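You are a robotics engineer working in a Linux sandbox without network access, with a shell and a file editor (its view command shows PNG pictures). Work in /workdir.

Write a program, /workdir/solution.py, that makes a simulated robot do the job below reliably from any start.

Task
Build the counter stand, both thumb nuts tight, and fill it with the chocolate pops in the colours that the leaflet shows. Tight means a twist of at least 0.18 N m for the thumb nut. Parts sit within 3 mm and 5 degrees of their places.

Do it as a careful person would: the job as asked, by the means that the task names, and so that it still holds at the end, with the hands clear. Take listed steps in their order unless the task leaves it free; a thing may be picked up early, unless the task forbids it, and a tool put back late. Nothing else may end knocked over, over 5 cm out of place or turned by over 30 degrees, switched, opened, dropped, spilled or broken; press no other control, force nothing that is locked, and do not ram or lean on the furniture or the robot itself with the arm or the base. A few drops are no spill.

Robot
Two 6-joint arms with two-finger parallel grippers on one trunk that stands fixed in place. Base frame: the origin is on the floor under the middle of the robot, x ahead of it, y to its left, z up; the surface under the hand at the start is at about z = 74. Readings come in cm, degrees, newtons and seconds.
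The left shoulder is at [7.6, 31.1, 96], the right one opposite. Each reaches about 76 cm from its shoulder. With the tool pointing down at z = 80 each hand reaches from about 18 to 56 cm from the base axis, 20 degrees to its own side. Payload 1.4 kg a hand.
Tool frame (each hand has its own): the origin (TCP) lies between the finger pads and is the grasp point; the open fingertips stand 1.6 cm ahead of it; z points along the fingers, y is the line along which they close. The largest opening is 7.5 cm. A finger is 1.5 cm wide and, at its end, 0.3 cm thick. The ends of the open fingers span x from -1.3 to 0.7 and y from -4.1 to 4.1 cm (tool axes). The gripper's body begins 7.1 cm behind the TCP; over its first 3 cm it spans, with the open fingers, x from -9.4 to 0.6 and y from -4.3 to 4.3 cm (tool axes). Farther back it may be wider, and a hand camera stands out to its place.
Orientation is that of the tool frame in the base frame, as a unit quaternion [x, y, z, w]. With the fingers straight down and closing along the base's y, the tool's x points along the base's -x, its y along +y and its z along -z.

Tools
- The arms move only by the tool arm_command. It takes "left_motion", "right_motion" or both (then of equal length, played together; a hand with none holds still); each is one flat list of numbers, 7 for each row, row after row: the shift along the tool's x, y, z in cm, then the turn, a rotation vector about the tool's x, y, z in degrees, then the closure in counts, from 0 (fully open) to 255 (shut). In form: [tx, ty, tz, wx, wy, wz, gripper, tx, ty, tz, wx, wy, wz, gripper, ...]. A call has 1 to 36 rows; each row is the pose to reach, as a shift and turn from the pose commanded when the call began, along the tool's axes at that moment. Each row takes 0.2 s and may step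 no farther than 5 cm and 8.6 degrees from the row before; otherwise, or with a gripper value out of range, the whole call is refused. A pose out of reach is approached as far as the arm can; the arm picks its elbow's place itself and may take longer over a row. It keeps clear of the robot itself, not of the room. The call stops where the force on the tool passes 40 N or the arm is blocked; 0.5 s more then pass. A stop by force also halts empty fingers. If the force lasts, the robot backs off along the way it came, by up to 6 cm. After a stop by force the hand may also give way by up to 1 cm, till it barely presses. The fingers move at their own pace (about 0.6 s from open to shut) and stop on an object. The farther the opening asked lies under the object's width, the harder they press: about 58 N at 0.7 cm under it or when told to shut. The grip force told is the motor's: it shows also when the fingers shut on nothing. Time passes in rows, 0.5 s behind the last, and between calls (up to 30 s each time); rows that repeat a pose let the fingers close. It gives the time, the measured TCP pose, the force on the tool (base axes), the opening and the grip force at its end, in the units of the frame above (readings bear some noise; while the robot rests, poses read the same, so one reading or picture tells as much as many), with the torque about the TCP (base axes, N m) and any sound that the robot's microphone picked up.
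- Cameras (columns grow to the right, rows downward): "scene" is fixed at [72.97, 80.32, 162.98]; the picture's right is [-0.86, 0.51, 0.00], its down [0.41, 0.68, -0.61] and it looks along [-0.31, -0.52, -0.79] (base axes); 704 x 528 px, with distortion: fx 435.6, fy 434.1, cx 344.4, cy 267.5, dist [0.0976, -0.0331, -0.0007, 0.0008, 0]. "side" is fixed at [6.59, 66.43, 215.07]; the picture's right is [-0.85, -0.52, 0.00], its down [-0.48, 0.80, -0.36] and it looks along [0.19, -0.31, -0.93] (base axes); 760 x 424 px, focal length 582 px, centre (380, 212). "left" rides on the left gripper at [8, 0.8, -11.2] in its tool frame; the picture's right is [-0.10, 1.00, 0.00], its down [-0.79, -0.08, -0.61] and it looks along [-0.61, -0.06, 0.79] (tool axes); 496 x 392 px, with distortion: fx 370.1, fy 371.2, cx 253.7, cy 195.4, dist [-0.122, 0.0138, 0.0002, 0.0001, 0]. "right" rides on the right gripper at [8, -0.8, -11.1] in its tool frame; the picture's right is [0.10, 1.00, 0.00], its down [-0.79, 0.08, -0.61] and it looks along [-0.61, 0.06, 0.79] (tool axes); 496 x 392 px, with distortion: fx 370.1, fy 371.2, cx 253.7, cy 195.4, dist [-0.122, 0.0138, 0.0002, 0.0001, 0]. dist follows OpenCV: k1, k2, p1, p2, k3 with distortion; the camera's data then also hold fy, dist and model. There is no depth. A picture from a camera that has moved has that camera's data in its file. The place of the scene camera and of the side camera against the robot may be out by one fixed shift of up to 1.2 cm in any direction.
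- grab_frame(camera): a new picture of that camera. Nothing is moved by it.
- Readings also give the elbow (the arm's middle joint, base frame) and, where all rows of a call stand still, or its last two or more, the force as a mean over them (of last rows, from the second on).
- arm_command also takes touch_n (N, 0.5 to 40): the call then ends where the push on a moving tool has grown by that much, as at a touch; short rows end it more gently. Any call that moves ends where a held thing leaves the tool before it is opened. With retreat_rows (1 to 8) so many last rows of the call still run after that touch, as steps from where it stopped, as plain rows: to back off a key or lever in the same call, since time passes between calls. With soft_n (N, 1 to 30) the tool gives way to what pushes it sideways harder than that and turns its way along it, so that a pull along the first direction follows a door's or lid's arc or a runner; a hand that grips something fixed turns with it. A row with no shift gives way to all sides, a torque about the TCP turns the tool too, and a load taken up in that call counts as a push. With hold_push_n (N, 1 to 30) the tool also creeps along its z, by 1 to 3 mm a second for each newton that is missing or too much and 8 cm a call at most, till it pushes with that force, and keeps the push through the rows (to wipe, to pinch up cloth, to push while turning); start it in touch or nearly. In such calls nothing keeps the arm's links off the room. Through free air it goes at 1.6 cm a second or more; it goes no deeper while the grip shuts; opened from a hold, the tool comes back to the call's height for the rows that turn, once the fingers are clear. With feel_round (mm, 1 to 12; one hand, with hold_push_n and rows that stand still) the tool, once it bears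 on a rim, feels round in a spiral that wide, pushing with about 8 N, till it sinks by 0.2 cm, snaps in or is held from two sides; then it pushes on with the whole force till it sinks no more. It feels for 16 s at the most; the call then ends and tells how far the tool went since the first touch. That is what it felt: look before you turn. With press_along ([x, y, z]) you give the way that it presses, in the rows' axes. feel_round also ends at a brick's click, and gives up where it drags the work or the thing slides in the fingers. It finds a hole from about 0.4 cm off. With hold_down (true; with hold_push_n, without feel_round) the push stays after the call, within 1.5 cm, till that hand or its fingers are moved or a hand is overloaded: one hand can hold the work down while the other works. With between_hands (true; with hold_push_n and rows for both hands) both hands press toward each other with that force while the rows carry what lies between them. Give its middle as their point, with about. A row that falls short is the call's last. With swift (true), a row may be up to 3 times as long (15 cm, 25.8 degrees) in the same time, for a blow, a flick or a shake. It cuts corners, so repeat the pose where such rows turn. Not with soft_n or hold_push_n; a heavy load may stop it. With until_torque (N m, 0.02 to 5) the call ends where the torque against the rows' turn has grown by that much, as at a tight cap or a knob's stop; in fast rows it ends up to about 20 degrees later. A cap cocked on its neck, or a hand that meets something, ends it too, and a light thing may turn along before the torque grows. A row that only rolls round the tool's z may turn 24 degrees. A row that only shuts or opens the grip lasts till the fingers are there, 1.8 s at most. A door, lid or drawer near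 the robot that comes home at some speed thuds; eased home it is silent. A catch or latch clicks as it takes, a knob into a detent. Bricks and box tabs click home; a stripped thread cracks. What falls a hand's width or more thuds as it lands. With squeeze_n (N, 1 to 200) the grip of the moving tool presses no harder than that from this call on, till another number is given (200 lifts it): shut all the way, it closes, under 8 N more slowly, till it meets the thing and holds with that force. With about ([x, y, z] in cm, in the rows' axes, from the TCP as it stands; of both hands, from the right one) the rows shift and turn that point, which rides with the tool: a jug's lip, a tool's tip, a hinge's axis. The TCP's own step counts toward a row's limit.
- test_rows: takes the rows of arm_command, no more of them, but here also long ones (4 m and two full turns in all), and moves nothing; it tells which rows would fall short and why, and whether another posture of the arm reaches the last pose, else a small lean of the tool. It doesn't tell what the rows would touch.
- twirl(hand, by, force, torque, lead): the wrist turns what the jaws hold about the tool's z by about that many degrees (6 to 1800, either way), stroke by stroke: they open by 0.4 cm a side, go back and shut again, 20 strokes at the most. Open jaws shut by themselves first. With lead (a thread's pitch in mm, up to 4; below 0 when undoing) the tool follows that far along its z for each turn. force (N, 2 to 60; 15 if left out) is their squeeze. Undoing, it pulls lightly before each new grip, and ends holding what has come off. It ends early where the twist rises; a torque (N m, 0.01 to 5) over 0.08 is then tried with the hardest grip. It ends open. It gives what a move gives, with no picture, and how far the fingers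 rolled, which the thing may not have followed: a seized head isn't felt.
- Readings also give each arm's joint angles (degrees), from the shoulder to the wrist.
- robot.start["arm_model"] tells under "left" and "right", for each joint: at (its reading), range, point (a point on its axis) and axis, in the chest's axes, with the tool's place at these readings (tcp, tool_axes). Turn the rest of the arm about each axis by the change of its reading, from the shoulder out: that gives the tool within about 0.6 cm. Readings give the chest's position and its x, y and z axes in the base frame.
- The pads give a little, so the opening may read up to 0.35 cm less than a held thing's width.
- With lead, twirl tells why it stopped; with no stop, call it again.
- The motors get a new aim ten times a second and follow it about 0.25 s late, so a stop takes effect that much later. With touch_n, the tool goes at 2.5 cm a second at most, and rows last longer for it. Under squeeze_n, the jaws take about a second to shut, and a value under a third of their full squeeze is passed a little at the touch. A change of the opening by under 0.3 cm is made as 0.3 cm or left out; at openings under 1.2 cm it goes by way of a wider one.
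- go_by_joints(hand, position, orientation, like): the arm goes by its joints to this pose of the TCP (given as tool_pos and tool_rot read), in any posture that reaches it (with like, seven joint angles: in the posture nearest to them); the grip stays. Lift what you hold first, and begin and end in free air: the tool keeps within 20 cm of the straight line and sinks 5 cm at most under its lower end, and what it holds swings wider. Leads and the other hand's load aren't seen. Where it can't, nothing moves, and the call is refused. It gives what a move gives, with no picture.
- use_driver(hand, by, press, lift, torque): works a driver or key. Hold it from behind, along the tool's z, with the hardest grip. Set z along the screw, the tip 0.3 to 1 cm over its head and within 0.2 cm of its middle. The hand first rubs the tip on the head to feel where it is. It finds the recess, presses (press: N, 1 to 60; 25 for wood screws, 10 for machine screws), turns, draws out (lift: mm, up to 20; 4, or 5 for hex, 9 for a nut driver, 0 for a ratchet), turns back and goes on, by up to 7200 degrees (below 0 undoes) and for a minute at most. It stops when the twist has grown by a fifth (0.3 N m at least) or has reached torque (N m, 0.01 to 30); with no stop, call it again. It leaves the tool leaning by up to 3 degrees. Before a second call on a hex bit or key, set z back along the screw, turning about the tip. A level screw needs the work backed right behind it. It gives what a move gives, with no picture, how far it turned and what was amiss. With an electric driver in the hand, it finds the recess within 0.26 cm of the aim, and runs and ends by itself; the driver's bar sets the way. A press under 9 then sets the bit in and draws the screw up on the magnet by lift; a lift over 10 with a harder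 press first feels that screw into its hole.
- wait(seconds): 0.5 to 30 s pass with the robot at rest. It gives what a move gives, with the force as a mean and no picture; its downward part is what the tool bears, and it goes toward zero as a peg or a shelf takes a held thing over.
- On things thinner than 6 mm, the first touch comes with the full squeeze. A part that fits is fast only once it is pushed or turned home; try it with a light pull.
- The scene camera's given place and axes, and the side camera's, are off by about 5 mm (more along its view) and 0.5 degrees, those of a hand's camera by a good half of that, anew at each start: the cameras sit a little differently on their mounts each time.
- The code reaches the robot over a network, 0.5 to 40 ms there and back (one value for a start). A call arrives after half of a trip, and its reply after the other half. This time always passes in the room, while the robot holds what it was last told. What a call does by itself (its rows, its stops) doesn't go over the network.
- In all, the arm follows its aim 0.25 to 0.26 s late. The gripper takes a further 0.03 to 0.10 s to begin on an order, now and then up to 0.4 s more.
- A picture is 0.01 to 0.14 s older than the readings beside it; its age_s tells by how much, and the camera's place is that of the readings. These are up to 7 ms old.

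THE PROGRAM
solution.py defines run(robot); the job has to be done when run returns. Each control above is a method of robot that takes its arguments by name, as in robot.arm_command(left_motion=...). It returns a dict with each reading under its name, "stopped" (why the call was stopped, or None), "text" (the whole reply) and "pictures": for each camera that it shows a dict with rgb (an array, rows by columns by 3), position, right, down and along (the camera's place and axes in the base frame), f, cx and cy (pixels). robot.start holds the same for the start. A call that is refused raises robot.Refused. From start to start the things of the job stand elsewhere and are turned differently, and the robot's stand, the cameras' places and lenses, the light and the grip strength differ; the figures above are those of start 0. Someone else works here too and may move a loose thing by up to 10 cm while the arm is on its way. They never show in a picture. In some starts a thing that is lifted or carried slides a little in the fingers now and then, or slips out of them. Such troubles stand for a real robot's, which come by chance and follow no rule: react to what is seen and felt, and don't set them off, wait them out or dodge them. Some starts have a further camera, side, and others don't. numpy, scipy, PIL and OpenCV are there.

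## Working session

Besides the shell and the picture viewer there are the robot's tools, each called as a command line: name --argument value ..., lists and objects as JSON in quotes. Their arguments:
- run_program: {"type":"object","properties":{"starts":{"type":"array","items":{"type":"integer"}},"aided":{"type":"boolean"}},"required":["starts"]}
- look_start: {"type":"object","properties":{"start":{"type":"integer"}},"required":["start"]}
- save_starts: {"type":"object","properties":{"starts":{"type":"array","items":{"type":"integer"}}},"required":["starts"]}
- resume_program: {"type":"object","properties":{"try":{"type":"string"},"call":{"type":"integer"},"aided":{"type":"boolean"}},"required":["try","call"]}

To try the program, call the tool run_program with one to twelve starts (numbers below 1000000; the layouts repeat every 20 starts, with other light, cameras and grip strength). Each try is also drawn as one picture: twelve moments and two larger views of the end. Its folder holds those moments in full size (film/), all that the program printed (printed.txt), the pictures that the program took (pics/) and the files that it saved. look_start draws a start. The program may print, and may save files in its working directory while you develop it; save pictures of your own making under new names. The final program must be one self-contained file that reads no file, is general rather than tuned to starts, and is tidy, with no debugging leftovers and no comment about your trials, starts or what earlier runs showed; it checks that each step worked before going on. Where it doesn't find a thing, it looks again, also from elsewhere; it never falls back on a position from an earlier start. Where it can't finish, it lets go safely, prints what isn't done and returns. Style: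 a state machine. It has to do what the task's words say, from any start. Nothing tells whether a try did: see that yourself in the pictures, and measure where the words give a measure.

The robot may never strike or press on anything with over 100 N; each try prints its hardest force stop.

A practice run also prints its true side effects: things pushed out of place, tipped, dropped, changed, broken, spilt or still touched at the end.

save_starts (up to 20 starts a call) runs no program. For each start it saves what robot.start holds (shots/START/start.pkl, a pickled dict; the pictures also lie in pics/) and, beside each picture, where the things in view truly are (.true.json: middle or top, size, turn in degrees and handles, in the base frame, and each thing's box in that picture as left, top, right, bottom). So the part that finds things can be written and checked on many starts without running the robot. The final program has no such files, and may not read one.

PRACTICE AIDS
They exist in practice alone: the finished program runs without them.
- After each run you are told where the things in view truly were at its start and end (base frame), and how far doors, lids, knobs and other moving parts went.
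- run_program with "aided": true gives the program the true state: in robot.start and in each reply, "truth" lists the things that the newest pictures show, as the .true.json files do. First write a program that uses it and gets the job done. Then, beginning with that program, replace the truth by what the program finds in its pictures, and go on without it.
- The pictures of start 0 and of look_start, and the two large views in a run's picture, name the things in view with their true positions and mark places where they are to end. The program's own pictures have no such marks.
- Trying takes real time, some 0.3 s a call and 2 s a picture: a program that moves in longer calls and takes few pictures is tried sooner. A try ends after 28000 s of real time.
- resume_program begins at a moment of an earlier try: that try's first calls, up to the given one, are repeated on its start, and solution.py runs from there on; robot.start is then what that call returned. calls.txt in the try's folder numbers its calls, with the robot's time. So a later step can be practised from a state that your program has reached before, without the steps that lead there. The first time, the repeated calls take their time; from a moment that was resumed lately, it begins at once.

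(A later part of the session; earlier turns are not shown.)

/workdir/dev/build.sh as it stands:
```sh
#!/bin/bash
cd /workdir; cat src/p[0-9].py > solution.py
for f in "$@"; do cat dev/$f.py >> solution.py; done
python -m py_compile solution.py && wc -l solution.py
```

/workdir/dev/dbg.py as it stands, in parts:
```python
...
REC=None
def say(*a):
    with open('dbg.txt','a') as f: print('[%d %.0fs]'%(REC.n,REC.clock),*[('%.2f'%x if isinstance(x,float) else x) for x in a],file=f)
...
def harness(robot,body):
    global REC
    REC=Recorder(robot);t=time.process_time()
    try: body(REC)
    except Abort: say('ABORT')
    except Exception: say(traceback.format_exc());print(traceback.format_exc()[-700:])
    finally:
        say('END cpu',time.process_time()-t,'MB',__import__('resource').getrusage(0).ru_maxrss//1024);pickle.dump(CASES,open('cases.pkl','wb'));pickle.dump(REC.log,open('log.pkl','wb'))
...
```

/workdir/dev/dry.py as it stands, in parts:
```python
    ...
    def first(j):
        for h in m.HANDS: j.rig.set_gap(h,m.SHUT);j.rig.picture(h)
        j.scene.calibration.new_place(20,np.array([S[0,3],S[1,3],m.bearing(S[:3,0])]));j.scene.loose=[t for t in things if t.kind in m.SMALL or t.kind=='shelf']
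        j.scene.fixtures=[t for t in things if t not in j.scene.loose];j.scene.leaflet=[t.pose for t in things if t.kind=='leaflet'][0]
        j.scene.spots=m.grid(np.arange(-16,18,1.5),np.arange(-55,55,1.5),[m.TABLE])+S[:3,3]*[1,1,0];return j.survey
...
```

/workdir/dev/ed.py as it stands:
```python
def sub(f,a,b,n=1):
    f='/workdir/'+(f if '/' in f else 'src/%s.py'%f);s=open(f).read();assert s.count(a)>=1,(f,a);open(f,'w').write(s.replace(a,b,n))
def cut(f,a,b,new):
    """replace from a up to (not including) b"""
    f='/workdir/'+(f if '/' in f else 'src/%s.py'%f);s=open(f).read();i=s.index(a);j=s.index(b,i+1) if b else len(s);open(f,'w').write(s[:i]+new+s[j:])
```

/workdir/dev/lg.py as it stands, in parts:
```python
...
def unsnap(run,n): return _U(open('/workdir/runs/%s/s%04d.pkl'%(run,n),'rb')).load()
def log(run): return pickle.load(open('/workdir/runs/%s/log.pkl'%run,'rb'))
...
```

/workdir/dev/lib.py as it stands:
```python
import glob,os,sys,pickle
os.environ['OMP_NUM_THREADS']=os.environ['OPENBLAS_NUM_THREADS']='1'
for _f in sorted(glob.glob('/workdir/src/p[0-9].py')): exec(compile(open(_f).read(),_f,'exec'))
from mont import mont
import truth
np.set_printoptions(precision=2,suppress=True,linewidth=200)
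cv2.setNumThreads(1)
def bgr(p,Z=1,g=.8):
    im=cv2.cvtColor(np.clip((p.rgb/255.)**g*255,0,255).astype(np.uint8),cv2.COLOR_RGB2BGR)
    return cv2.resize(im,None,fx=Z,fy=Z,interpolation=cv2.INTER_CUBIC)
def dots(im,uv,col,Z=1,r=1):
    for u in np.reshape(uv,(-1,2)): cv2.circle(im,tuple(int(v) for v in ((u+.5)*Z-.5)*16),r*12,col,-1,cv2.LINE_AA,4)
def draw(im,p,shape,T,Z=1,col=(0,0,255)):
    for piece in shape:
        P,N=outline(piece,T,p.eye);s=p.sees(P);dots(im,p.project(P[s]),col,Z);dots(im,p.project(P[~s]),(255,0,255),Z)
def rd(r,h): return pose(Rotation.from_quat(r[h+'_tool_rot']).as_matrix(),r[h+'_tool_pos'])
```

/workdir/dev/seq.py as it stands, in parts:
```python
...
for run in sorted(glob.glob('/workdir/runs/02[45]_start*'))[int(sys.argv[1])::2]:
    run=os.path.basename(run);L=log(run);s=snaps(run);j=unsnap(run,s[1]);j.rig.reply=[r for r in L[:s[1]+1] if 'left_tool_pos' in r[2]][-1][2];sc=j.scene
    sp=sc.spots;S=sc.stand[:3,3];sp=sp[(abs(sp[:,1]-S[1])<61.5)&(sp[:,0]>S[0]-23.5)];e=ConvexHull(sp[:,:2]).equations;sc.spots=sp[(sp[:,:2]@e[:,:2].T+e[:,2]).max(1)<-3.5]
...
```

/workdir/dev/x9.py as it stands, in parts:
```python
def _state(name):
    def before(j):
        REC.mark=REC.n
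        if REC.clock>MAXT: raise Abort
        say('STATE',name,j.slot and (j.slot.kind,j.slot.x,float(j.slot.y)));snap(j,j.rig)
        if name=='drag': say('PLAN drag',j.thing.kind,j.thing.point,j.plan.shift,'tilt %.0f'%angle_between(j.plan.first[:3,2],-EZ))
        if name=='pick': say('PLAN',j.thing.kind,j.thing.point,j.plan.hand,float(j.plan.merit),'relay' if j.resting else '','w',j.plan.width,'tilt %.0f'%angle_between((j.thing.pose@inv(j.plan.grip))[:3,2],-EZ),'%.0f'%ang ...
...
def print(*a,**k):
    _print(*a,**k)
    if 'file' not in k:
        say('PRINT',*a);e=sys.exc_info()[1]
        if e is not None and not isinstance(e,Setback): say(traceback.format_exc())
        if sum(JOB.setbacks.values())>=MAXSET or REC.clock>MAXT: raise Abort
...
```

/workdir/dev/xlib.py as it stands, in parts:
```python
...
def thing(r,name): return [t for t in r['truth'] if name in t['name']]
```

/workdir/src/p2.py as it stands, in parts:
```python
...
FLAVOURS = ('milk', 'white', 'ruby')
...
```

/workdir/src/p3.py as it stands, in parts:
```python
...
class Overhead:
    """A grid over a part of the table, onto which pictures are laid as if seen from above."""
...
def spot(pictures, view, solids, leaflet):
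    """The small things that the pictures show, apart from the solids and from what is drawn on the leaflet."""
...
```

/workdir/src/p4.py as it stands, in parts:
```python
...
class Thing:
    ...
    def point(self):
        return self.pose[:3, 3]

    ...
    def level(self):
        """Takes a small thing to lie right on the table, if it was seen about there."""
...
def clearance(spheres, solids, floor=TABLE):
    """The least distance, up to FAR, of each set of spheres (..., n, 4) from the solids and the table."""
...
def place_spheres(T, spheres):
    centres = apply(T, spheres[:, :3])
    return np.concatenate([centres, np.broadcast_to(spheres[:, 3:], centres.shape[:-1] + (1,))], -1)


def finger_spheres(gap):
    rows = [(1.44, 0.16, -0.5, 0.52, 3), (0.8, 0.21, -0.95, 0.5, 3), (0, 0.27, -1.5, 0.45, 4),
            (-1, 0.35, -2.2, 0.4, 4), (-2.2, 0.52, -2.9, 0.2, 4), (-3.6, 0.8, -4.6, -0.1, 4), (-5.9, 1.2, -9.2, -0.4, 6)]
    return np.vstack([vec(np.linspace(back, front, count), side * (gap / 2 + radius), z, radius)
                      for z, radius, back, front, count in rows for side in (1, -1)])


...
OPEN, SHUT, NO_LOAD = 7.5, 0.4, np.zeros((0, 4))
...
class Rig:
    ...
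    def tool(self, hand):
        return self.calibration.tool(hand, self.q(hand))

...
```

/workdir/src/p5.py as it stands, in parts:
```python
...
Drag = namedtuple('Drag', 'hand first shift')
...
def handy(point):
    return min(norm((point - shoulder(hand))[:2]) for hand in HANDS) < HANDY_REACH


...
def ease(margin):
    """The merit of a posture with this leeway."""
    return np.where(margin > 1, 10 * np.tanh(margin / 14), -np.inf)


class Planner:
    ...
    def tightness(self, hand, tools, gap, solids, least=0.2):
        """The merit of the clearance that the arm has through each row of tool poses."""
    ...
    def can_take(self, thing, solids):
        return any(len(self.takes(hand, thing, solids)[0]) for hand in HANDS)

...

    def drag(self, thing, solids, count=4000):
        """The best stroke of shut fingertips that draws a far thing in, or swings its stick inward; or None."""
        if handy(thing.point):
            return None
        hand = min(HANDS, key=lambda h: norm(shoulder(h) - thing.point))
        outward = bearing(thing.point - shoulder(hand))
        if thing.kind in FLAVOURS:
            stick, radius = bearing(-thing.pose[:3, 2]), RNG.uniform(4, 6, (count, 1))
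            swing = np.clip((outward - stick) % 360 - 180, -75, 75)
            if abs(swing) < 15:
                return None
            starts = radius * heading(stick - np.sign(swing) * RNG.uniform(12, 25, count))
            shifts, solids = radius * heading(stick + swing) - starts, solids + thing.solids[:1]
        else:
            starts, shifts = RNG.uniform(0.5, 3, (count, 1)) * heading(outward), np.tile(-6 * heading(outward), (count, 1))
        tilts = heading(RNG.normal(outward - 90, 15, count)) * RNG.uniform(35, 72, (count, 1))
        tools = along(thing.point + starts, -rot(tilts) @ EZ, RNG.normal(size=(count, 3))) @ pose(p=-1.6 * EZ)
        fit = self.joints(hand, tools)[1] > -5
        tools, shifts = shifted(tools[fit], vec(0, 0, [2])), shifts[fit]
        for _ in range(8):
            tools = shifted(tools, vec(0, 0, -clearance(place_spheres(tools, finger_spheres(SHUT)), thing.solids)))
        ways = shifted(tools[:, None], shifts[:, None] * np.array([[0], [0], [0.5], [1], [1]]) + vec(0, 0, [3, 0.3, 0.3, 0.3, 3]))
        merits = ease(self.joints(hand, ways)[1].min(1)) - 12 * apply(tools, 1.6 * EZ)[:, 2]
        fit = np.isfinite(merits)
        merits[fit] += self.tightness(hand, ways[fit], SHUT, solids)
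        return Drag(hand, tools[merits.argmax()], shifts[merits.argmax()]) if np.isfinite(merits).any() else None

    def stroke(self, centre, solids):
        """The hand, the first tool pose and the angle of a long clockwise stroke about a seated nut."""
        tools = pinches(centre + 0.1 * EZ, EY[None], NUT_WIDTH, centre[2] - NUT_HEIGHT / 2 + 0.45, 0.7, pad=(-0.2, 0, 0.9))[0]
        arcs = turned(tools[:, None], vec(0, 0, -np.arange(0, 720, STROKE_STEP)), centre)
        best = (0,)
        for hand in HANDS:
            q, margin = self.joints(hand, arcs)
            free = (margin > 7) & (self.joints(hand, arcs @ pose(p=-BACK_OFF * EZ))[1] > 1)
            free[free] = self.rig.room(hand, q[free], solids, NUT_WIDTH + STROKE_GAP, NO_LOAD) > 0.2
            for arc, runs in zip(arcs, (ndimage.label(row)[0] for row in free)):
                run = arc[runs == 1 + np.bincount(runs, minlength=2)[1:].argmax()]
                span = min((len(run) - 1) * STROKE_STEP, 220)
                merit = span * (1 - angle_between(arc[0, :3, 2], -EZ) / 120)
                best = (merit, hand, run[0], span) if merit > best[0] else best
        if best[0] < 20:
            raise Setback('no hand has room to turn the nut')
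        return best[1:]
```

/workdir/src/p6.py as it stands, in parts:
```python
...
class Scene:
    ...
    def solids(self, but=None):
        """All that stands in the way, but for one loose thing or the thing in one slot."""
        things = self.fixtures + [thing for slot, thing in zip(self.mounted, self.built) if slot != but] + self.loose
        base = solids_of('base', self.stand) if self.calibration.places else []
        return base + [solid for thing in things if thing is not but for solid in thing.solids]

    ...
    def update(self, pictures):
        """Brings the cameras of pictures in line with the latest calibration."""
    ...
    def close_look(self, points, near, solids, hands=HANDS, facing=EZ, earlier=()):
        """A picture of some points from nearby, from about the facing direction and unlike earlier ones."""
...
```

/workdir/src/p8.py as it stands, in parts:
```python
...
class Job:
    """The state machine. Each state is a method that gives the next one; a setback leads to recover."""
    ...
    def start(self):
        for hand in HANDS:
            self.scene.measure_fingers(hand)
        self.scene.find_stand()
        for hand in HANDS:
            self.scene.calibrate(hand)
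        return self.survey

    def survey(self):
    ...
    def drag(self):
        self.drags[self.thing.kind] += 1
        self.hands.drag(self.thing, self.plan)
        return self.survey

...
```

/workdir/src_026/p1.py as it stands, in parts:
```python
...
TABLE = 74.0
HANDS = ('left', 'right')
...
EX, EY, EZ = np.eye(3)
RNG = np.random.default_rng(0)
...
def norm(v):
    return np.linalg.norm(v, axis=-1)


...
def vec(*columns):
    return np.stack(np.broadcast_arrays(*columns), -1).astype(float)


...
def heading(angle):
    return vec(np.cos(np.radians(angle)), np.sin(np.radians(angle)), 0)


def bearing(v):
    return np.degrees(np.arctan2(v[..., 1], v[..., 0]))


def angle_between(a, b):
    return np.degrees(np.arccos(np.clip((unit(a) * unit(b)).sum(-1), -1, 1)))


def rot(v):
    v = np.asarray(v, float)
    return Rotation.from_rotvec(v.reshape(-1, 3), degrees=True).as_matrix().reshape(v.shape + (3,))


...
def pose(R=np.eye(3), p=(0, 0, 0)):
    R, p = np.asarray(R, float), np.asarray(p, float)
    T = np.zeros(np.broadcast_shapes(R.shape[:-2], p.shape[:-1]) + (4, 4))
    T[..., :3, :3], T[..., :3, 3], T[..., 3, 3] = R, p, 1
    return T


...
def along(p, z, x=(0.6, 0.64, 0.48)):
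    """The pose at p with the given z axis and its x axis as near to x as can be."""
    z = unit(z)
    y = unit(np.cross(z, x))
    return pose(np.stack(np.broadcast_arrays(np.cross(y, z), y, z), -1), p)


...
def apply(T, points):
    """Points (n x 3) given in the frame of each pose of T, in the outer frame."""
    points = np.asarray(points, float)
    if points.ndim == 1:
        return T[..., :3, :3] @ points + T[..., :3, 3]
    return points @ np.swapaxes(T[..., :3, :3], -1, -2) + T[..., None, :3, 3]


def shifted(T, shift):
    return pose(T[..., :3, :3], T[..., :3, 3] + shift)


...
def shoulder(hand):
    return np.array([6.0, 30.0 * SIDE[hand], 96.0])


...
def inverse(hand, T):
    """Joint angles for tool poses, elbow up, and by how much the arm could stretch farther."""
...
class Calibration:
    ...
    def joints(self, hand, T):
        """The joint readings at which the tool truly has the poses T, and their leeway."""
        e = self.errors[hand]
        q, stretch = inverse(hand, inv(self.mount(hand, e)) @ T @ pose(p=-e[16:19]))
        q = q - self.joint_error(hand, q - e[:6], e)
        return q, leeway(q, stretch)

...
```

```bash
cd /workdir; f=runs/032_start237/dbg.txt; grep STOCK $f | head -3 | cut -c1-700 | grep -o "('milk', \[7[^)]*)\|\] [0-9]* \[.*"; awk -F'[[ ]' '$2>=1043 && $2<=1053 || $2>=1119 && $2<=1131 || $2>=1256 && $2<=1270' $f | grep -v ' cam ' | cut -c1-170; for r in 024_start177 026_start197 022_start157; do echo $r; grep -E "PLAN.*milk \[7[4-9]|PRINT" runs/$r/dbg.txt | cut -c1-120; done
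```

```text
('milk', [76.7, 34.9, 75.6], 0.54)
] 1428 ['ruby'] ppsnnrwmrwmrwm
('milk', [77.5, 34.2, 75.3], 0.63)
] 1747 ['milk'] ppsnnrwmrwmrwm
('milk', [77.5, 34.3, 75.5], 0.48)
] 1728 ['milk'] ppsnnrwmrwmrwm
[1043 1660s]  refit white [ 1.12  3.15  0.    0.36 -0.23  0.03] 0.74
[1043 1660s] SEEN white [ 0.37 -0.22  0.03] tilt 3.3 0.74 True TRUE (array([-3.89,  5.33,  6.7 ]), 4, 66.0)
[1043 1660s] STATE pick ('milk', -4.2, 10.8)
[1043 1660s] PLAN milk [76.7  34.87 75.5 ] left 39.65 relay w 3.00 tilt 58 50
[1044 1663s]   slide left aim-now [ 0.08 -0.18 -0.37 -0.    0.15  0.16] at [45.31 20.6  86.43] F [ 2.  0. -1.]
[1045 1664s]   gap left (np.float64(4.3), 3) 4.29 0.00
[1048 1672s]  refit milk [-0.06  0.11  0.71  0.2  -0.01 -0.18] 0.66
[1050 1677s]   slide left aim-now [-0.14  1.84 -0.15 -0.31 -0.1  -1.28] at [76.26 34.85 77.45] F [ 0. -0.  0.]
[1051 1679s]   slide left aim-now [ 0.    0.11 -0.18 -0.04 -0.1   0.15] at [76.08 34.87 76.41] F [ 3.  1. -2.]
[1052 1680s]   slide left aim-now [-0.   -0.98 -0.18  0.17 -0.02  0.24] at [75.82 34.81 76.  ] F [ 2.  1. -0.]
[1053 1683s]   gap left (0, 5) 0.00 33.70
[1053 1683s] PRINT pick: the fingers did not close on the milk
[1053 1683s] STATE recover ('milk', -4.2, 10.8)
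[1119 1809s]  refit milk [ 0.28 -0.11  1.32  0.48  0.38 -0.22] 0.46
[1119 1809s] PRINT drag: the milk lies otherwise than planned for
[1119 1809s] STATE drag ('milk', -4.2, 10.8)
[1119 1809s] PLAN drag milk [77.96 34.61 75.5 ] [-5.84  0.53  0.  ] tilt 71
[1122 1812s]  refit milk [-1.19  0.75 -2.29 -0.12  0.14 -0.2 ] 0.59
[1124 1816s]   slide left aim-now [-0.19  0.44 -0.13  0.06 -0.06 -0.13] at [79.58 37.65 78.48] F [-2.  0.  0.]
[1125 1817s]   slide left aim-now [-0.15  0.15 -0.1   0.02 -0.07  0.16] at [79.68 37.6  76.95] F [-1.  2.  1.]
[1126 1818s]   slide left aim-now [-0.16  0.57 -0.01  0.12 -0.04  0.32] at [79.54 37.56 77.09] F [-3. -0.  0.]
[1127 1820s]   slide left aim-now [-0.21  0.13 -0.05  0.04 -0.1   0.44] at [79.72 37.64 77.12] F [1. 0. 0.]
[1128 1821s]   slide left aim-now [-0.12 -0.1  -0.07  0.26 -0.08  0.77] at [79.42 37.57 76.92] F [-2. -1.  1.]
[1130 1832s]   slide left aim-now [-0.12 -0.21 -0.22  0.11  0.08  0.99] at [73.02 38.   76.68] F [ 2. -1. -0.]
[1131 1834s]   slide left aim-now [-0.07 -0.16  0.05  0.24 -0.02  0.86] at [72.78 38.02 79.82] F [-2. -1.  0.]
[1131 1834s] STATE survey ('milk', -4.2, 10.8)
[1256 2054s] STOCK [('milk', [77.6, 34.5, 75.4], 0.51)] 1800 ['milk'] ppsnnrwmrwmrwm
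[1256 2054s] STATE drag ('milk', -4.2, 10.8)
[1256 2054s] PLAN drag milk [77.64 34.54 75.5 ] [-5.85  0.42  0.  ] tilt 68
[1259 2064s]  refit milk [ 0.06 -0.17 -2.03  0.35  0.05 -0.36] 0.72
[1261 2068s]   slide left aim-now [-0.08 -0.64  0.22  0.26  0.08  0.76] at [79.56 36.7  76.88] F [ 1. -0. -0.]
[1262 2069s]   slide left aim-now [ 0.06 -0.84  0.12  0.01 -0.1   0.53] at [79.74 36.86 76.88] F [ 3.  0. -0.]
[1263 2070s]   slide left aim-now [-0.09 -0.02  0.19  0.18  0.06 -0.1 ] at [79.62 36.74 77.51] F [-3. -0.  1.]
[1264 2073s]   slide left aim-now [-0.19  0.73  0.07 -0.05 -0.03 -0.65] at [80.01 36.86 77.09] F [ 1.  0. -2.]
[1265 2075s]   slide left aim-now [-0.24  1.7   0.11 -0.3  -0.02 -1.59] at [80.08 36.77 77.47] F [-2. -0.  1.]
[1266 2076s]   slide left aim-now [-0.25  2.59 -0.03 -0.45 -0.12 -1.96] at [79.97 36.88 76.91] F [ 0. -0.  2.]
[1267 2078s]   slide left aim-now [-0.27  1.83 -0.01 -0.27 -0.06 -1.2 ] at [79.65 36.71 75.77] F [-3. -1.  2.]
[1269 2091s]   slide left aim-now [-0.6   2.44  0.46 -0.69  0.28 -1.61] at [73.51 36.84 76.17] F [ 1. -0. -0.]
[1270 2093s]   slide left aim-now [-0.26  0.52  0.16  0.   -0.03 -0.05] at [73.5  36.87 80.21] F [ 3.  1. -1.]
[1270 2093s] STATE survey ('milk', -4.2, 10.8)
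024_start177
[127 218s] PLAN drag milk [77.25 34.98 75.26] [-5.7   1.26  0.  ] tilt 68
[195 329s] PLAN drag milk [75.32 35.89 75.27] [-6.08 -0.96  0.  ] tilt 63
[1356 2180s] PRINT The stand is built and filled.
026_start197
[129 214s] PLAN drag milk [76.91 35.05 75.5 ] [-6.07  1.09  0.  ] tilt 71
[195 324s] PLAN drag milk [77.02 34.9  75.5 ] [-6.2   1.09  0.  ] tilt 71
[1193 1882s] PLAN drag milk [76.97 34.9  75.5 ] [-5.81  0.25  0.  ] tilt 70
[1264 2016s] PLAN milk [74.11 35.25 75.5 ] left 29.27  w 3.00 tilt 54 40
[1323 2119s] PRINT The stand is built and filled.
022_start157
[133 204s] PLAN drag milk [76.91 35.   75.32] [-5.83  1.14  0.  ] tilt 71
[499 793s] PRINT pick: the nut is not where it was
[1183 1856s] PLAN milk [75.56 35.   75.59] left 20.57  w 3.00 tilt 55 46
[1197 1890s] PRINT put: the left arm was stopped: stopped in row 16 (left hand): the held thing left the tool; the comma
[1316 2087s] PRINT The stand is built and filled.
```

```bash
cd /workdir/dev; cat > tmp.py <<'EOF'
from lg import *
import re
for f in sorted(glob.glob('/workdir/runs/02[4-6]_*/dbg.txt')+glob.glob('/workdir/runs/032*/dbg.txt')):
    T=[l for l in open(f) if ' STATE ' in l or 'PRINT' in l];run=f.split('/')[3];L=None
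    for i,l in enumerate(T):
        if 'STATE drag' in l and 'PRINT' not in T[i+1]:
            n=int(l[1:].split()[0]);m=int(T[i+1][1:].split()[0]);j=unsnap(run,n);L=L or log(run);t=j.thing;k=j.plan
            def near(rs,c):
                C=[x for r in rs for x in r[2].get('truth') or [] if t.kind in x['name'] and norm(np.subtract(x['centre'],c))<8];return C and C[-1]
            a=near(L[n:n+5],t.point);b=a and near(L[m:m+60],a['centre']);tip=apply(k.first,1.6*EZ)
            low=min(j.rig.calibration.tool(k.hand,inverse(k.hand,rd(r[2],k.hand))[0]) .dot([0,0,1.6,1])[2] for r in L[m-4:m] if 'left_tool_pos' in r[2])
            print(run,n,t.kind,'reach %.1f'%norm((t.point-shoulder(k.hand))[:2]),'tip r %.1f'%norm((tip-shoulder(k.hand))[:2]),'h %.2f got %.2f'%(tip[2]-TABLE,low-TABLE),'tilt %.0f'%angle_between(k.first[:3,2],-EZ),'margin %.1f'%j.rig.calibration.joints(k.hand,k.first)[1],'moved',b and ('%.1f'%norm(np.subtract(a['centre'],b['centre'])),b['yaw']-a['yaw']))
EOF
python tmp.py
```

```text
024_start162 114 nut reach 71.8 tip r 74.5 h 1.59 got 2.01 tilt 63 margin 9.6 moved ('4.2', 1.0)
024_start171 790 milk reach 68.7 tip r 70.5 h 0.52 got 0.49 tilt 48 margin 25.1 moved ('7.0', 187.0)
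024_start177 127 milk reach 71.4 tip r 75.1 h 2.41 got 1.84 tilt 68 margin 2.4 moved ('3.0', 49.0)
024_start177 195 milk reach 69.6 tip r 72.5 h 1.00 got 1.45 tilt 63 margin 10.9 moved ('5.1', 150.0)
025_start182 117 nut reach 71.7 tip r 74.0 h 1.78 got 2.02 tilt 63 margin 14.1 moved ('3.0', 6.0)
025_start188 103 nut reach 72.9 tip r 73.4 h 2.16 got 1.00 tilt 66 margin 25.5 moved ('0.5', 0.0)
025_start188 163 nut reach 72.5 tip r 73.4 h 2.06 got 0.97 tilt 60 margin 20.2 moved ('0.3', 1.0)
025_start188 548 nut reach 72.2 tip r 74.6 h 1.71 got 1.65 tilt 64 margin 10.7 moved ('4.2', 5.0)
025_start194 96 milk reach 74.0 tip r 71.6 h 0.81 got 0.94 tilt 51 margin 19.1 moved ('4.0', 50.0)
026_start197 129 milk reach 71.1 tip r 74.9 h 1.76 got 1.33 tilt 71 margin 2.2 moved ('0.3', 4.0)
026_start197 195 milk reach 71.2 tip r 75.0 h 2.11 got 1.04 tilt 71 margin 0.8 moved ('0.2', 3.0)
026_start197 1193 milk reach 71.1 tip r 74.4 h 1.61 got 0.93 tilt 70 margin 5.2 moved ('2.1', 22.0)
026_start202 118 nut reach 71.7 tip r 74.7 h 1.53 got 2.01 tilt 62 margin 6.6 moved ('4.8', 2.0)
026_start208 95 nut reach 72.7 tip r 73.5 h 2.03 got 1.20 tilt 59 margin 18.1 moved ('0.1', 2.0)
026_start208 156 nut reach 72.8 tip r 73.6 h 1.98 got 0.94 tilt 57 margin 12.8 moved ('0.4', -1.0)
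026_start208 652 nut reach 72.1 tip r 74.6 h 1.66 got 0.53 tilt 64 margin 9.3 moved ('2.3', -4.0)
026_start208 863 nut reach 72.1 tip r 74.1 h 1.85 got 0.37 tilt 61 margin 15.3 moved ('1.1', 47.0)
026_start208 988 nut reach 72.8 tip r 75.4 h 1.77 got 0.80 tilt 69 margin 7.4 moved ('1.5', -14.0)
026_start214 98 milk reach 73.9 tip r 71.9 h 0.52 got 0.78 tilt 55 margin 20.7 moved ('6.2', -187.0)
032_start225 97 nut reach 70.6 tip r 73.4 h 1.35 got 1.65 tilt 54 margin 11.6 moved ('4.1', 5.0)
032_start228 92 nut reach 72.7 tip r 73.7 h 2.11 got 1.18 tilt 64 margin 21.4 moved ('2.5', -4.0)
032_start228 158 nut reach 70.0 tip r 72.9 h 1.28 got 1.55 tilt 53 margin 11.0 moved ('4.6', 3.0)
032_start234 96 milk reach 74.1 tip r 72.0 h 0.54 got 0.82 tilt 51 margin 16.3 moved ('6.1', -198.0)
032_start237 1119 milk reach 72.1 tip r 75.5 h 3.05 got 2.17 tilt 71 margin 3.1 moved ('0.0', 0.0)
032_start237 1189 milk reach 72.0 tip r 75.5 h 2.68 got 0.45 tilt 71 margin 1.0 moved ('0.0', 1.0)
032_start237 1256 milk reach 71.8 tip r 75.1 h 2.40 got 1.21 tilt 68 margin 3.9 moved ('0.4', 8.0)
032_start237 1345 milk reach 71.5 tip r 74.6 h 1.49 got 0.48 tilt 71 margin 3.4 moved ('0.1', -2.0)
032_start248 94 nut reach 73.0 tip r 73.6 h 2.09 got 1.25 tilt 62 margin 20.6 moved ('4.2', -5.0)
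032_start248 156 nut reach 72.8 tip r 74.7 h 1.99 got 2.43 tilt 66 margin 14.6 moved ('4.1', -6.0)
032_start248 539 nut reach 68.6 tip r 71.1 h 1.19 got 1.19 tilt 49 margin 20.6 moved ('5.1', -2.0)
```

```bash
cd /workdir/dev; cat > tmp.py <<'EOF'
from ed import *
cut('p5',"    def drag(self, thing, solids, count=4000):","    def stroke(self, centre, solids):",'''    def drag(self, thing, solids, count=4000):
        """A stroke of shut fingertips that swings a far pop's stick inward, or else draws the thing in; or None."""
        if handy(thing.point):
            return None
        hand, pop = min(HANDS, key=lambda h: norm(shoulder(h) - thing.point)), thing.kind in FLAVOURS
        outward, stick = bearing(thing.point - shoulder(hand)), bearing(-thing.pose[:3, 2])
        swing, radius = np.clip((outward - stick) % 360 - 180, -75, 75), RNG.uniform(4, 6, (count, 1))
        starts = radius * heading(stick - np.sign(swing) * RNG.uniform(12, 25, count))
        plan = pop and abs(swing) > 15 and self.best_drag(hand, thing, starts, radius * heading(stick + swing) - starts,
                                                          solids + thing.solids[:1])
        if plan and apply(plan.first, 1.6 * EZ)[2] < TABLE + 1.1:
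            return plan
        inward = np.tile(1.2 * pop * EZ - 6 * heading(outward), (count, 1))
        return self.best_drag(hand, thing, RNG.uniform(0.5, 3, (count, 1)) * heading(outward), inward, solids) or plan or None

    def best_drag(self, hand, thing, starts, shifts, solids):
        """Of strokes from starts about a thing, the one for which the fingertips get lowest with ease; or None."""
        tilts = heading(RNG.normal(bearing(thing.point - shoulder(hand)) - 90, 15, len(starts)))
        pointing = -rot(tilts * RNG.uniform(35, 72, (len(starts), 1))) @ EZ
        tools = along(thing.point + starts, pointing, RNG.normal(size=starts.shape)) @ pose(p=-1.6 * EZ)
        fit = self.joints(hand, tools)[1] > -5
        tools, shifts = shifted(tools[fit], vec(0, 0, [2])), shifts[fit]
        for _ in range(8):
            tools = shifted(tools, vec(0, 0, -clearance(place_spheres(tools, finger_spheres(SHUT)), thing.solids)))
        ways = shifted(tools[:, None], shifts[:, None] * np.array([[0], [0], [0.5], [1], [1]]) + vec(0, 0, [3, 0.3, 0.3, 0.3, 3]))
        merits = ease(self.joints(hand, ways)[1].min(1)) - 12 * apply(tools, 1.6 * EZ)[:, 2]
        fit = np.isfinite(merits)
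        merits[fit] += self.tightness(hand, ways[fit], SHUT, solids)
        return Drag(hand, tools[merits.argmax()], shifts[merits.argmax()]) if np.isfinite(merits).any() else None

''')
EOF
python tmp.py; cat > tmp.py <<'EOF'
from lg import *
for run,n in (('032_start237',1119),('032_start237',1345),('026_start197',129),('032_start234',96),('032_start228',92)):
    j=unsnap(run,n);t=j.thing;t.level()
    for _ in range(2):
        k=j.planner.drag(t,j.scene.solids(t));tip=apply(k.first,1.6*EZ)
        print(run,t.kind,'tip-ball',tip-t.point,'shift',k.shift,'tilt %.0f'%angle_between(k.first[:3,2],-EZ),'y',k.first[:3,1],'margin %.1f'%j.rig.calibration.joints(k.hand,k.first)[1])
EOF
python tmp.py
```

```text
032_start237 milk tip-ball [2.56 0.16 1.43] shift [-5.99 -0.38  1.2 ] tilt 70 y [-0.38  0.07 -0.92] margin 8.5
032_start237 milk tip-ball [1.73 0.11 1.64] shift [-5.99 -0.38  1.2 ] tilt 68 y [-0.36 -0.11 -0.93] margin 17.0
032_start237 milk tip-ball [2.7  0.16 1.3 ] shift [-5.99 -0.35  1.2 ] tilt 67 y [-0.42  0.04 -0.91] margin 9.4
032_start237 milk tip-ball [2.51 0.15 1.38] shift [-5.99 -0.35  1.2 ] tilt 68 y [0.4  0.21 0.89] margin 12.2
026_start197 milk tip-ball [2.55 0.18 1.3 ] shift [-5.98 -0.43  1.2 ] tilt 68 y [0.42 0.1  0.9 ] margin 12.2
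026_start197 milk tip-ball [2.76 0.2  1.29] shift [-5.98 -0.43  1.2 ] tilt 65 y [0.42 0.   0.91] margin 12.4
032_start234 milk tip-ball [-3.72  4.65 -1.04] shift [-2.06 -6.07  0.  ] tilt 53 y [0.54 0.34 0.77] margin 20.8
032_start234 milk tip-ball [-3.67  4.68 -1.01] shift [-2.11 -6.1   0.  ] tilt 52 y [0.49 0.47 0.73] margin 14.5
032_start228 nut tip-ball [0.7  0.25 1.33] shift [-5.64 -2.04  0.  ] tilt 62 y [-0.54 -0.02 -0.84] margin 20.1
032_start228 nut tip-ball [0.68 0.24 1.33] shift [-5.64 -2.04  0.  ] tilt 64 y [0.41 0.3  0.86] margin 22.8
```

```bash
cd /workdir; sed -i 's/np.tile(1.2 \* pop \* EZ/np.tile(0.7 * pop * EZ/' src/p5.py; cat > dev/x12.py <<'EOF'
MAXSET=6;MAXT=9000
def body(robot):
    global JOB
    j=JOB=Job(robot);j.start();j.survey();j.slot=j.slots[-1]
    t=max((t for t in j.scene.loose if t.kind=='milk'),key=lambda t:t.point[0]);rig=j.rig
    def true(): return [(x['centre'],x['yaw']) for r in REC.log[-2:] for x in r[2].get('truth') or [] if 'milk' in x['name'] and norm(np.subtract(x['centre'],t.point))<8][-1:]
    for k in range(4):
        REC.mark=REC.n;t.level();plan=j.planner.drag(t,j.scene.solids(t))
        if not plan: break
        say('XPLAN',t.point,apply(plan.first,1.6*EZ)-t.point,plan.shift,j.planner.can_take(t,j.scene.solids(t)))
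        try: j.hands.drag(t,plan)
        except Setback as e: say('XPRINT',e);continue
        P=[]
        for _ in range(2): P.append(j.scene.close_look(t.point+5*heading(np.arange(0,360,60))+EZ,24,j.scene.solids(t),earlier=P))
        say('XTRUE',true());view=Overhead(t.point[:2]-12,t.point[:2]+12)
        C=[x for x in spot(j.scene.update(P),view,j.scene.solids(t),j.scene.leaflet) if x.kind=='milk']
        if C: t.pose=C[0].pose
def run(robot): harness(robot,body)
EOF
dev/build.sh dbg x9 x12
```

```text
2739 solution.py
```

run_program --starts '[237,197]' --aided true

```text
start 237: the program ran to its end; ended at 253 s after 153 calls; force stops 0; side effects: none; picture: runs/033_start237/film.png
truly, at the start (base frame, cm): stand base middle [48.7, 13.5, 78.7], turned -91.0 degrees; stand shelf middle [36.4, 13.3, 76.6], turned -88.0 degrees; wooden pillar middle [49.1, 32.3, 76.5], turned -18.0 degrees; wooden pillar middle [47.4, -34.2, 76.5], turned 33.0 degrees; milk chocolate pop middle [57.9, 34.9, 74.9], turned -25.0 degrees; white chocolate pop middle [42.9, -23.7, 76.5], turned -10.0 degrees; ruby chocolate pop middle [61.9, 2.9, 74.9], turned -70.0 degrees; milk chocolate pop middle [77.8, 37.1, 74.9], turned -42.0 degrees; white chocolate pop middle [67.2, 40.4, 74.9], turned 161.0 degrees; ruby chocolate pop middle [57.7, -32.0, 74.9], turned 134.0 degrees; milk chocolate pop middle [52.2, 61.3, 74.9], turned -118.0 degrees; white chocolate pop middle [37.6, 39.4, 74.9], turned -111.0 degrees; ruby chocolate pop middle [46.7, -24.7, 74.9], turned 69.0 degrees; thumb nut middle [37.0, 32.0, 74.8], turned 119.0 degrees; thumb nut middle [40.0, -5.7, 74.8], turned -99.0 degrees; drying block middle [46.5, 47.5, 75.3], turned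 -90.0 degrees
truly, at the end (base frame, cm): stand base middle [48.7, 13.5, 78.7], turned -91.0 degrees; stand shelf middle [36.4, 13.3, 76.6], turned -88.0 degrees; wooden pillar middle [49.1, 32.3, 76.5], turned -18.0 degrees; wooden pillar middle [47.4, -34.2, 76.5], turned 33.0 degrees; milk chocolate pop middle [57.9, 34.9, 74.9], turned -25.0 degrees; white chocolate pop middle [42.9, -23.7, 76.5], turned -10.0 degrees; ruby chocolate pop middle [61.9, 2.9, 74.9], turned -70.0 degrees; milk chocolate pop middle [66.1, 32.4, 74.9], turned 45.0 degrees; white chocolate pop middle [67.1, 40.2, 74.9], turned 161.0 degrees; ruby chocolate pop middle [57.7, -32.0, 74.9], turned 134.0 degrees; milk chocolate pop middle [52.2, 61.3, 74.9], turned -118.0 degrees; white chocolate pop middle [37.6, 39.4, 74.9], turned -111.0 degrees; ruby chocolate pop middle [46.7, -24.7, 74.9], turned 69.0 degrees; thumb nut middle [37.0, 32.0, 74.8], turned 119.0 degrees; thumb nut middle [40.0, -5.7, 74.8], turned -99.0 degrees; drying block middle [46.5, -17.5, 75.3], turned -90.0 degrees

start 197: the program ran to its end; ended at 297 s after 174 calls; force stops 0; side effects: none; picture: runs/033_start197/film.png
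truly, at the start (base frame, cm): stand base middle [48.7, 13.5, 78.7], turned -91.0 degrees; stand shelf middle [36.4, 13.3, 76.6], turned -88.0 degrees; wooden pillar middle [49.1, 32.3, 76.5], turned -18.0 degrees; wooden pillar middle [47.4, -34.2, 76.5], turned 33.0 degrees; milk chocolate pop middle [57.9, 34.9, 74.9], turned -25.0 degrees; white chocolate pop middle [42.9, -23.7, 76.5], turned -10.0 degrees; ruby chocolate pop middle [61.9, 2.9, 74.9], turned -70.0 degrees; milk chocolate pop middle [77.8, 37.1, 74.9], turned -42.0 degrees; white chocolate pop middle [67.2, 40.4, 74.9], turned 161.0 degrees; ruby chocolate pop middle [57.7, -32.0, 74.9], turned 134.0 degrees; milk chocolate pop middle [52.2, 61.3, 74.9], turned -118.0 degrees; white chocolate pop middle [37.6, 39.4, 74.9], turned -111.0 degrees; ruby chocolate pop middle [46.7, -24.7, 74.9], turned 69.0 degrees; thumb nut middle [37.0, 32.0, 74.8], turned 119.0 degrees; thumb nut middle [40.0, -5.7, 74.8], turned -99.0 degrees; drying block middle [46.5, 47.5, 75.3], turned -90.0 degrees
truly, at the end (base frame, cm): stand base middle [48.7, 13.5, 78.7], turned -91.0 degrees; stand shelf middle [36.4, 13.3, 76.6], turned -88.0 degrees; wooden pillar middle [49.1, 32.3, 76.5], turned -18.0 degrees; wooden pillar middle [47.4, -34.2, 76.5], turned 33.0 degrees; milk chocolate pop middle [57.9, 34.9, 74.9], turned -25.0 degrees; white chocolate pop middle [42.9, -23.7, 76.5], turned -10.0 degrees; ruby chocolate pop middle [61.9, 2.9, 74.9], turned -70.0 degrees; milk chocolate pop middle [69.2, 36.6, 74.9], turned -153.0 degrees; white chocolate pop middle [67.2, 40.4, 74.9], turned 161.0 degrees; ruby chocolate pop middle [57.7, -32.0, 74.9], turned 134.0 degrees; milk chocolate pop middle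 [52.2, 61.3, 74.9], turned -118.0 degrees; white chocolate pop middle [37.6, 39.4, 74.9], turned -111.0 degrees; ruby chocolate pop middle [46.7, -24.7, 74.9], turned 69.0 degrees; thumb nut middle [37.0, 32.0, 74.8], turned 119.0 degrees; thumb nut middle [40.0, -5.7, 74.8], turned -99.0 degrees; drying block middle [46.5, -17.5, 75.3], turned -90.0 degrees
```

```bash
cd /workdir; for s in 237 197; do awk '/XPLAN/{p=1} p' runs/033_start$s/dbg.txt | grep -v " cam " | cut -c1-150 | head -34; done
```

```text
[100 152s] XPLAN [76.67 35.05 75.5 ] [2.52 0.18 1.31] [-5.98 -0.43  0.7 ] False
[103 162s]  refit milk [-0.75  0.63 -0.11  0.05  0.31  0.34] 0.52
[105 164s]   slide left aim-now [ 0.13  0.52 -0.29 -0.11 -0.17 -0.22] at [77.92 35.94 79.05] F [-2. -1.  0.]
[106 165s]   slide left aim-now [ 0.13  0.34 -0.08 -0.04  0.19 -0.11] at [77.88 35.63 79.01] F [ 2.  1. -1.]
[107 166s]   slide left aim-now [-0.25 -0.39 -0.23  0.08 -0.07  0.24] at [77.75 35.79 78.64] F [-1.  0. -0.]
[108 168s]   slide left aim-now [-0.17 -0.67  0.04  0.13 -0.07  0.28] at [77.76 35.77 77.7 ] F [-5.  0.  2.]
[109 169s]   slide left aim-now [-0.19 -0.73  0.23  0.1   0.09  0.25] at [77.84 35.61 77.76] F [-6. -1.  2.]
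[110 170s]   slide left aim-now [-0.13 -0.62 -0.02  0.08 -0.09  0.21] at [77.83 35.95 77.78] F [-4.  0.  1.]
[111 170s]   slide left aim-now [-0.27 -0.52  0.07  0.08 -0.07  0.12] at [77.8  35.74 77.82] F [-0.  0. -0.]
[113 181s]   slide left aim-now [-0.15 -1.2   0.1   0.23 -0.09  1.02] at [70.97 35.28 77.7 ] F [ 0.  0. -0.]
[114 182s]   slide left aim-now [-0.05 -0.46 -0.11  0.1   0.01  0.83] at [70.87 35.27 80.87] F [ 1.  0. -1.]
[120 193s] XTRUE [([74.1, 36.5, 77.7], -82.0)]
[120 193s] XPLAN [74.97 34.75 75.5 ] [2.76 0.19 0.97] [-5.99 -0.41  0.7 ] True
[123 201s]  refit milk [ 5.28 -4.31  5.71 -0.29 -0.19  0.06] 0.43
[125 204s]   slide left aim-now [-0.28  0.22  0.19 -0.15  0.04 -0.22] at [76.12 34.86 77.42] F [-2.  0.  2.]
[126 205s]   slide left aim-now [-0.29  0.59  0.19 -0.24  0.08 -0.45] at [76.14 34.88 77.48] F [ 2. -0. -0.]
[127 206s]   slide left aim-now [-0.35  0.78  0.26 -0.33  0.07 -0.63] at [76.13 34.93 77.43] F [1. 0. 1.]
[128 207s]   slide left aim-now [-0.26  1.27  0.23 -0.38 -0.01 -0.77] at [76.1  35.   77.39] F [-4.  0.  2.]
[130 217s]   slide left aim-now [-0.58  1.63  0.02 -0.59 -0.03 -0.72] at [69.62 34.56 78.12] F [-0.  1.  1.]
[131 219s]   slide left aim-now [-0.17 -0.65 -0.13  0.13  0.05  0.7 ] at [69.49 34.51 81.41] F [ 2.  1. -1.]
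[137 226s] XTRUE [([68.2, 36.2, 75.1], -121.0)]
[137 226s] XPLAN [71.75 34.77 75.5 ] [-2.37  3.4  -1.21] [-1.77 -3.7   0.  ] True
[140 236s]  refit milk [ 0.17  0.32  0.45 -0.32  0.07  0.21] 0.47
[142 238s]   slide left aim-now [ 0.09  0.46  0.25 -0.   -0.06 -0.11] at [68.14 38.02 75.85] F [-2. -1. -0.]
[143 239s]   slide left aim-now [ 0.01  0.54  0.23 -0.15 -0.13 -0.24] at [68.21 38.08 75.78] F [0. 0. 0.]
[144 240s]   slide left aim-now [ 0.04  1.29  0.29 -0.36 -0.17 -0.42] at [68.26 38.06 75.83] F [2. 0. 1.]
[145 241s]   slide left aim-now [-0.03  1.83  0.39 -0.59 -0.25 -0.57] at [68.29 38.1  75.79] F [2. 0. 1.]
[146 246s]   slide left aim-now [-0.09  1.86 -0.77 -0.7  -0.89 -0.52] at [66.33 34.4  75.74] F [1. 1. 1.]
[147 247s]   slide left aim-now [ 0.25 -0.56  0.06  0.28 -0.01  0.92] at [66.05 34.41 78.82] F [-1. -0. -1.]
[153 253s] XTRUE [([66.1, 32.4, 74.9], 45.0)]
[153 253s] END cpu 21.82 MB 412
[99 152s] XPLAN [76.62 34.86 75.5 ] [2.59 0.18 1.24] [-5.99 -0.41  0.7 ] False
[102 164s]  refit milk [ 0.47 -0.36  0.72  0.17  0.14  0.27] 0.55
[104 166s]   slide left aim-now [-0.23  0.27  0.08  0.    0.02 -0.07] at [77.94 35.39 78.75] F [-1.  0.  1.]
[105 168s]   slide left aim-now [-0.09  0.15  0.19 -0.1   0.09 -0.18] at [78.04 35.33 77.69] F [2. 1. 0.]
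[106 168s]   slide left aim-now [-0.11  0.48  0.04 -0.15  0.04 -0.29] at [77.99 35.45 77.69] F [ 1. -0.  0.]
[107 169s]   slide left aim-now [-0.18  0.69 -0.03 -0.13  0.01 -0.34] at [77.93 35.43 77.63] F [ 0. -0.  1.]
[108 170s]   slide left aim-now [-0.25  0.77 -0.08 -0.17 -0.06 -0.34] at [77.97 35.47 77.58] F [1. 1. 1.]
[110 181s]   slide left aim-now [-0.16 -0.32  0.02  0.19 -0.05  0.85] at [70.93 35.01 77.17] F [ 0. -1. -0.]
[111 182s]   slide left aim-now [-0.06  0.15 -0.06  0.09 -0.03  0.62] at [70.85 35.04 80.55] F [ 1. -0. -1.]
[117 192s] XTRUE [([72.3, 36.2, 77.7], -94.0)]
[117 192s] XPLAN [73.71 34.42 75.5 ] [-0.07  5.1  -1.02] [-5.03 -4.99  0.  ] False
[120 199s]  refit milk [ 0.77 -0.26  1.15  0.03 -0.13  0.14] 0.56
[122 202s]   slide left aim-now [-0.01  0.24 -0.31 -0.1   0.13 -0.07] at [72.45 38.92 76.67] F [ 0. -0.  0.]
[123 202s]   slide left aim-now [ 0.19  0.08 -0.12  0.    0.04  0.06] at [72.37 38.98 76.55] F [-0.  0. -0.]
[124 204s]   slide left aim-now [ 0.3   0.04  0.02 -0.    0.03 -0.08] at [72.35 39.06 75.63] F [-2. -0.  1.]
[125 204s]   slide left aim-now [ 0.26  0.17 -0.07 -0.05  0.02 -0.21] at [72.39 39.06 75.63] F [-2. -1.  2.]
[126 205s]   slide left aim-now [ 0.33  0.25 -0.02 -0.11  0.01 -0.38] at [72.41 39.06 75.67] F [-1. -1.  1.]
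[127 206s]   slide left aim-now [ 0.15  0.44  0.   -0.21  0.01 -0.57] at [72.44 39.05 75.68] F [-0. -1.  2.]
[129 215s]   slide left aim-now [-0.1   2.07 -1.27 -0.6  -0.95 -0.52] at [67.31 34.53 75.62] F [1. 1. 0.]
[130 216s]   slide left aim-now [ 0.14 -0.46  0.18  0.16 -0.03  0.75] at [67.15 34.56 78.86] F [ 2. -0. -1.]
[136 224s] XTRUE [([72.3, 36.2, 77.7], -94.0)]
[136 224s] XPLAN [73.93 34.55 75.5 ] [-0.53  5.39 -1.16] [-4.88 -5.75  0.  ] False
[139 232s]  refit milk [-0.21  0.01 -0.19 -0.04 -0.28  0.2 ] 0.46
[141 235s]   slide left aim-now [ 0.13  0.01 -0.02  0.02 -0.1   0.16] at [72.16 39.81 76.45] F [-4. -0.  1.]
[142 236s]   slide left aim-now [ 0.07 -0.02  0.06 -0.03  0.12  0.05] at [72.2  39.63 76.5 ] F [-0. -0. -1.]
[143 237s]   slide left aim-now [ 0.02 -0.18  0.13 -0.03  0.16 -0.09] at [72.19 39.67 75.64] F [-1. -1.  1.]
[144 238s]   slide left aim-now [ 0.06  0.    0.06 -0.08  0.14 -0.31] at [72.23 39.74 75.73] F [ 3.  0. -2.]
[145 239s]   slide left aim-now [ 0.03  0.35  0.13 -0.2   0.2  -0.44] at [72.31 39.65 75.63] F [-1. -0.  2.]
[146 240s]   slide left aim-now [ 0.02  0.57  0.13 -0.33  0.18 -0.59] at [72.32 39.74 75.65] F [-2. -1.  2.]
[147 247s]   slide left aim-now [-0.44  1.6  -0.46 -0.51 -0.44 -0.54] at [67.16 34.07 75.59] F [0. 1. 0.]
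[148 249s]   slide left aim-now [ 0.11 -0.53  0.15  0.14  0.12  0.73] at [67.02 33.96 78.85] F [ 2.  1. -1.]
[154 256s] XTRUE [([72.5, 37.0, 76.2], -129.0)]
[154 256s] XPLAN [74.11 33.96 75.5 ] [2.95 0.17 0.71] [-5.99 -0.35  0.7 ] True
[157 265s]  refit milk [ 2.06 -0.26 -4.33 -0.06  0.04  0.08] 0.61
```

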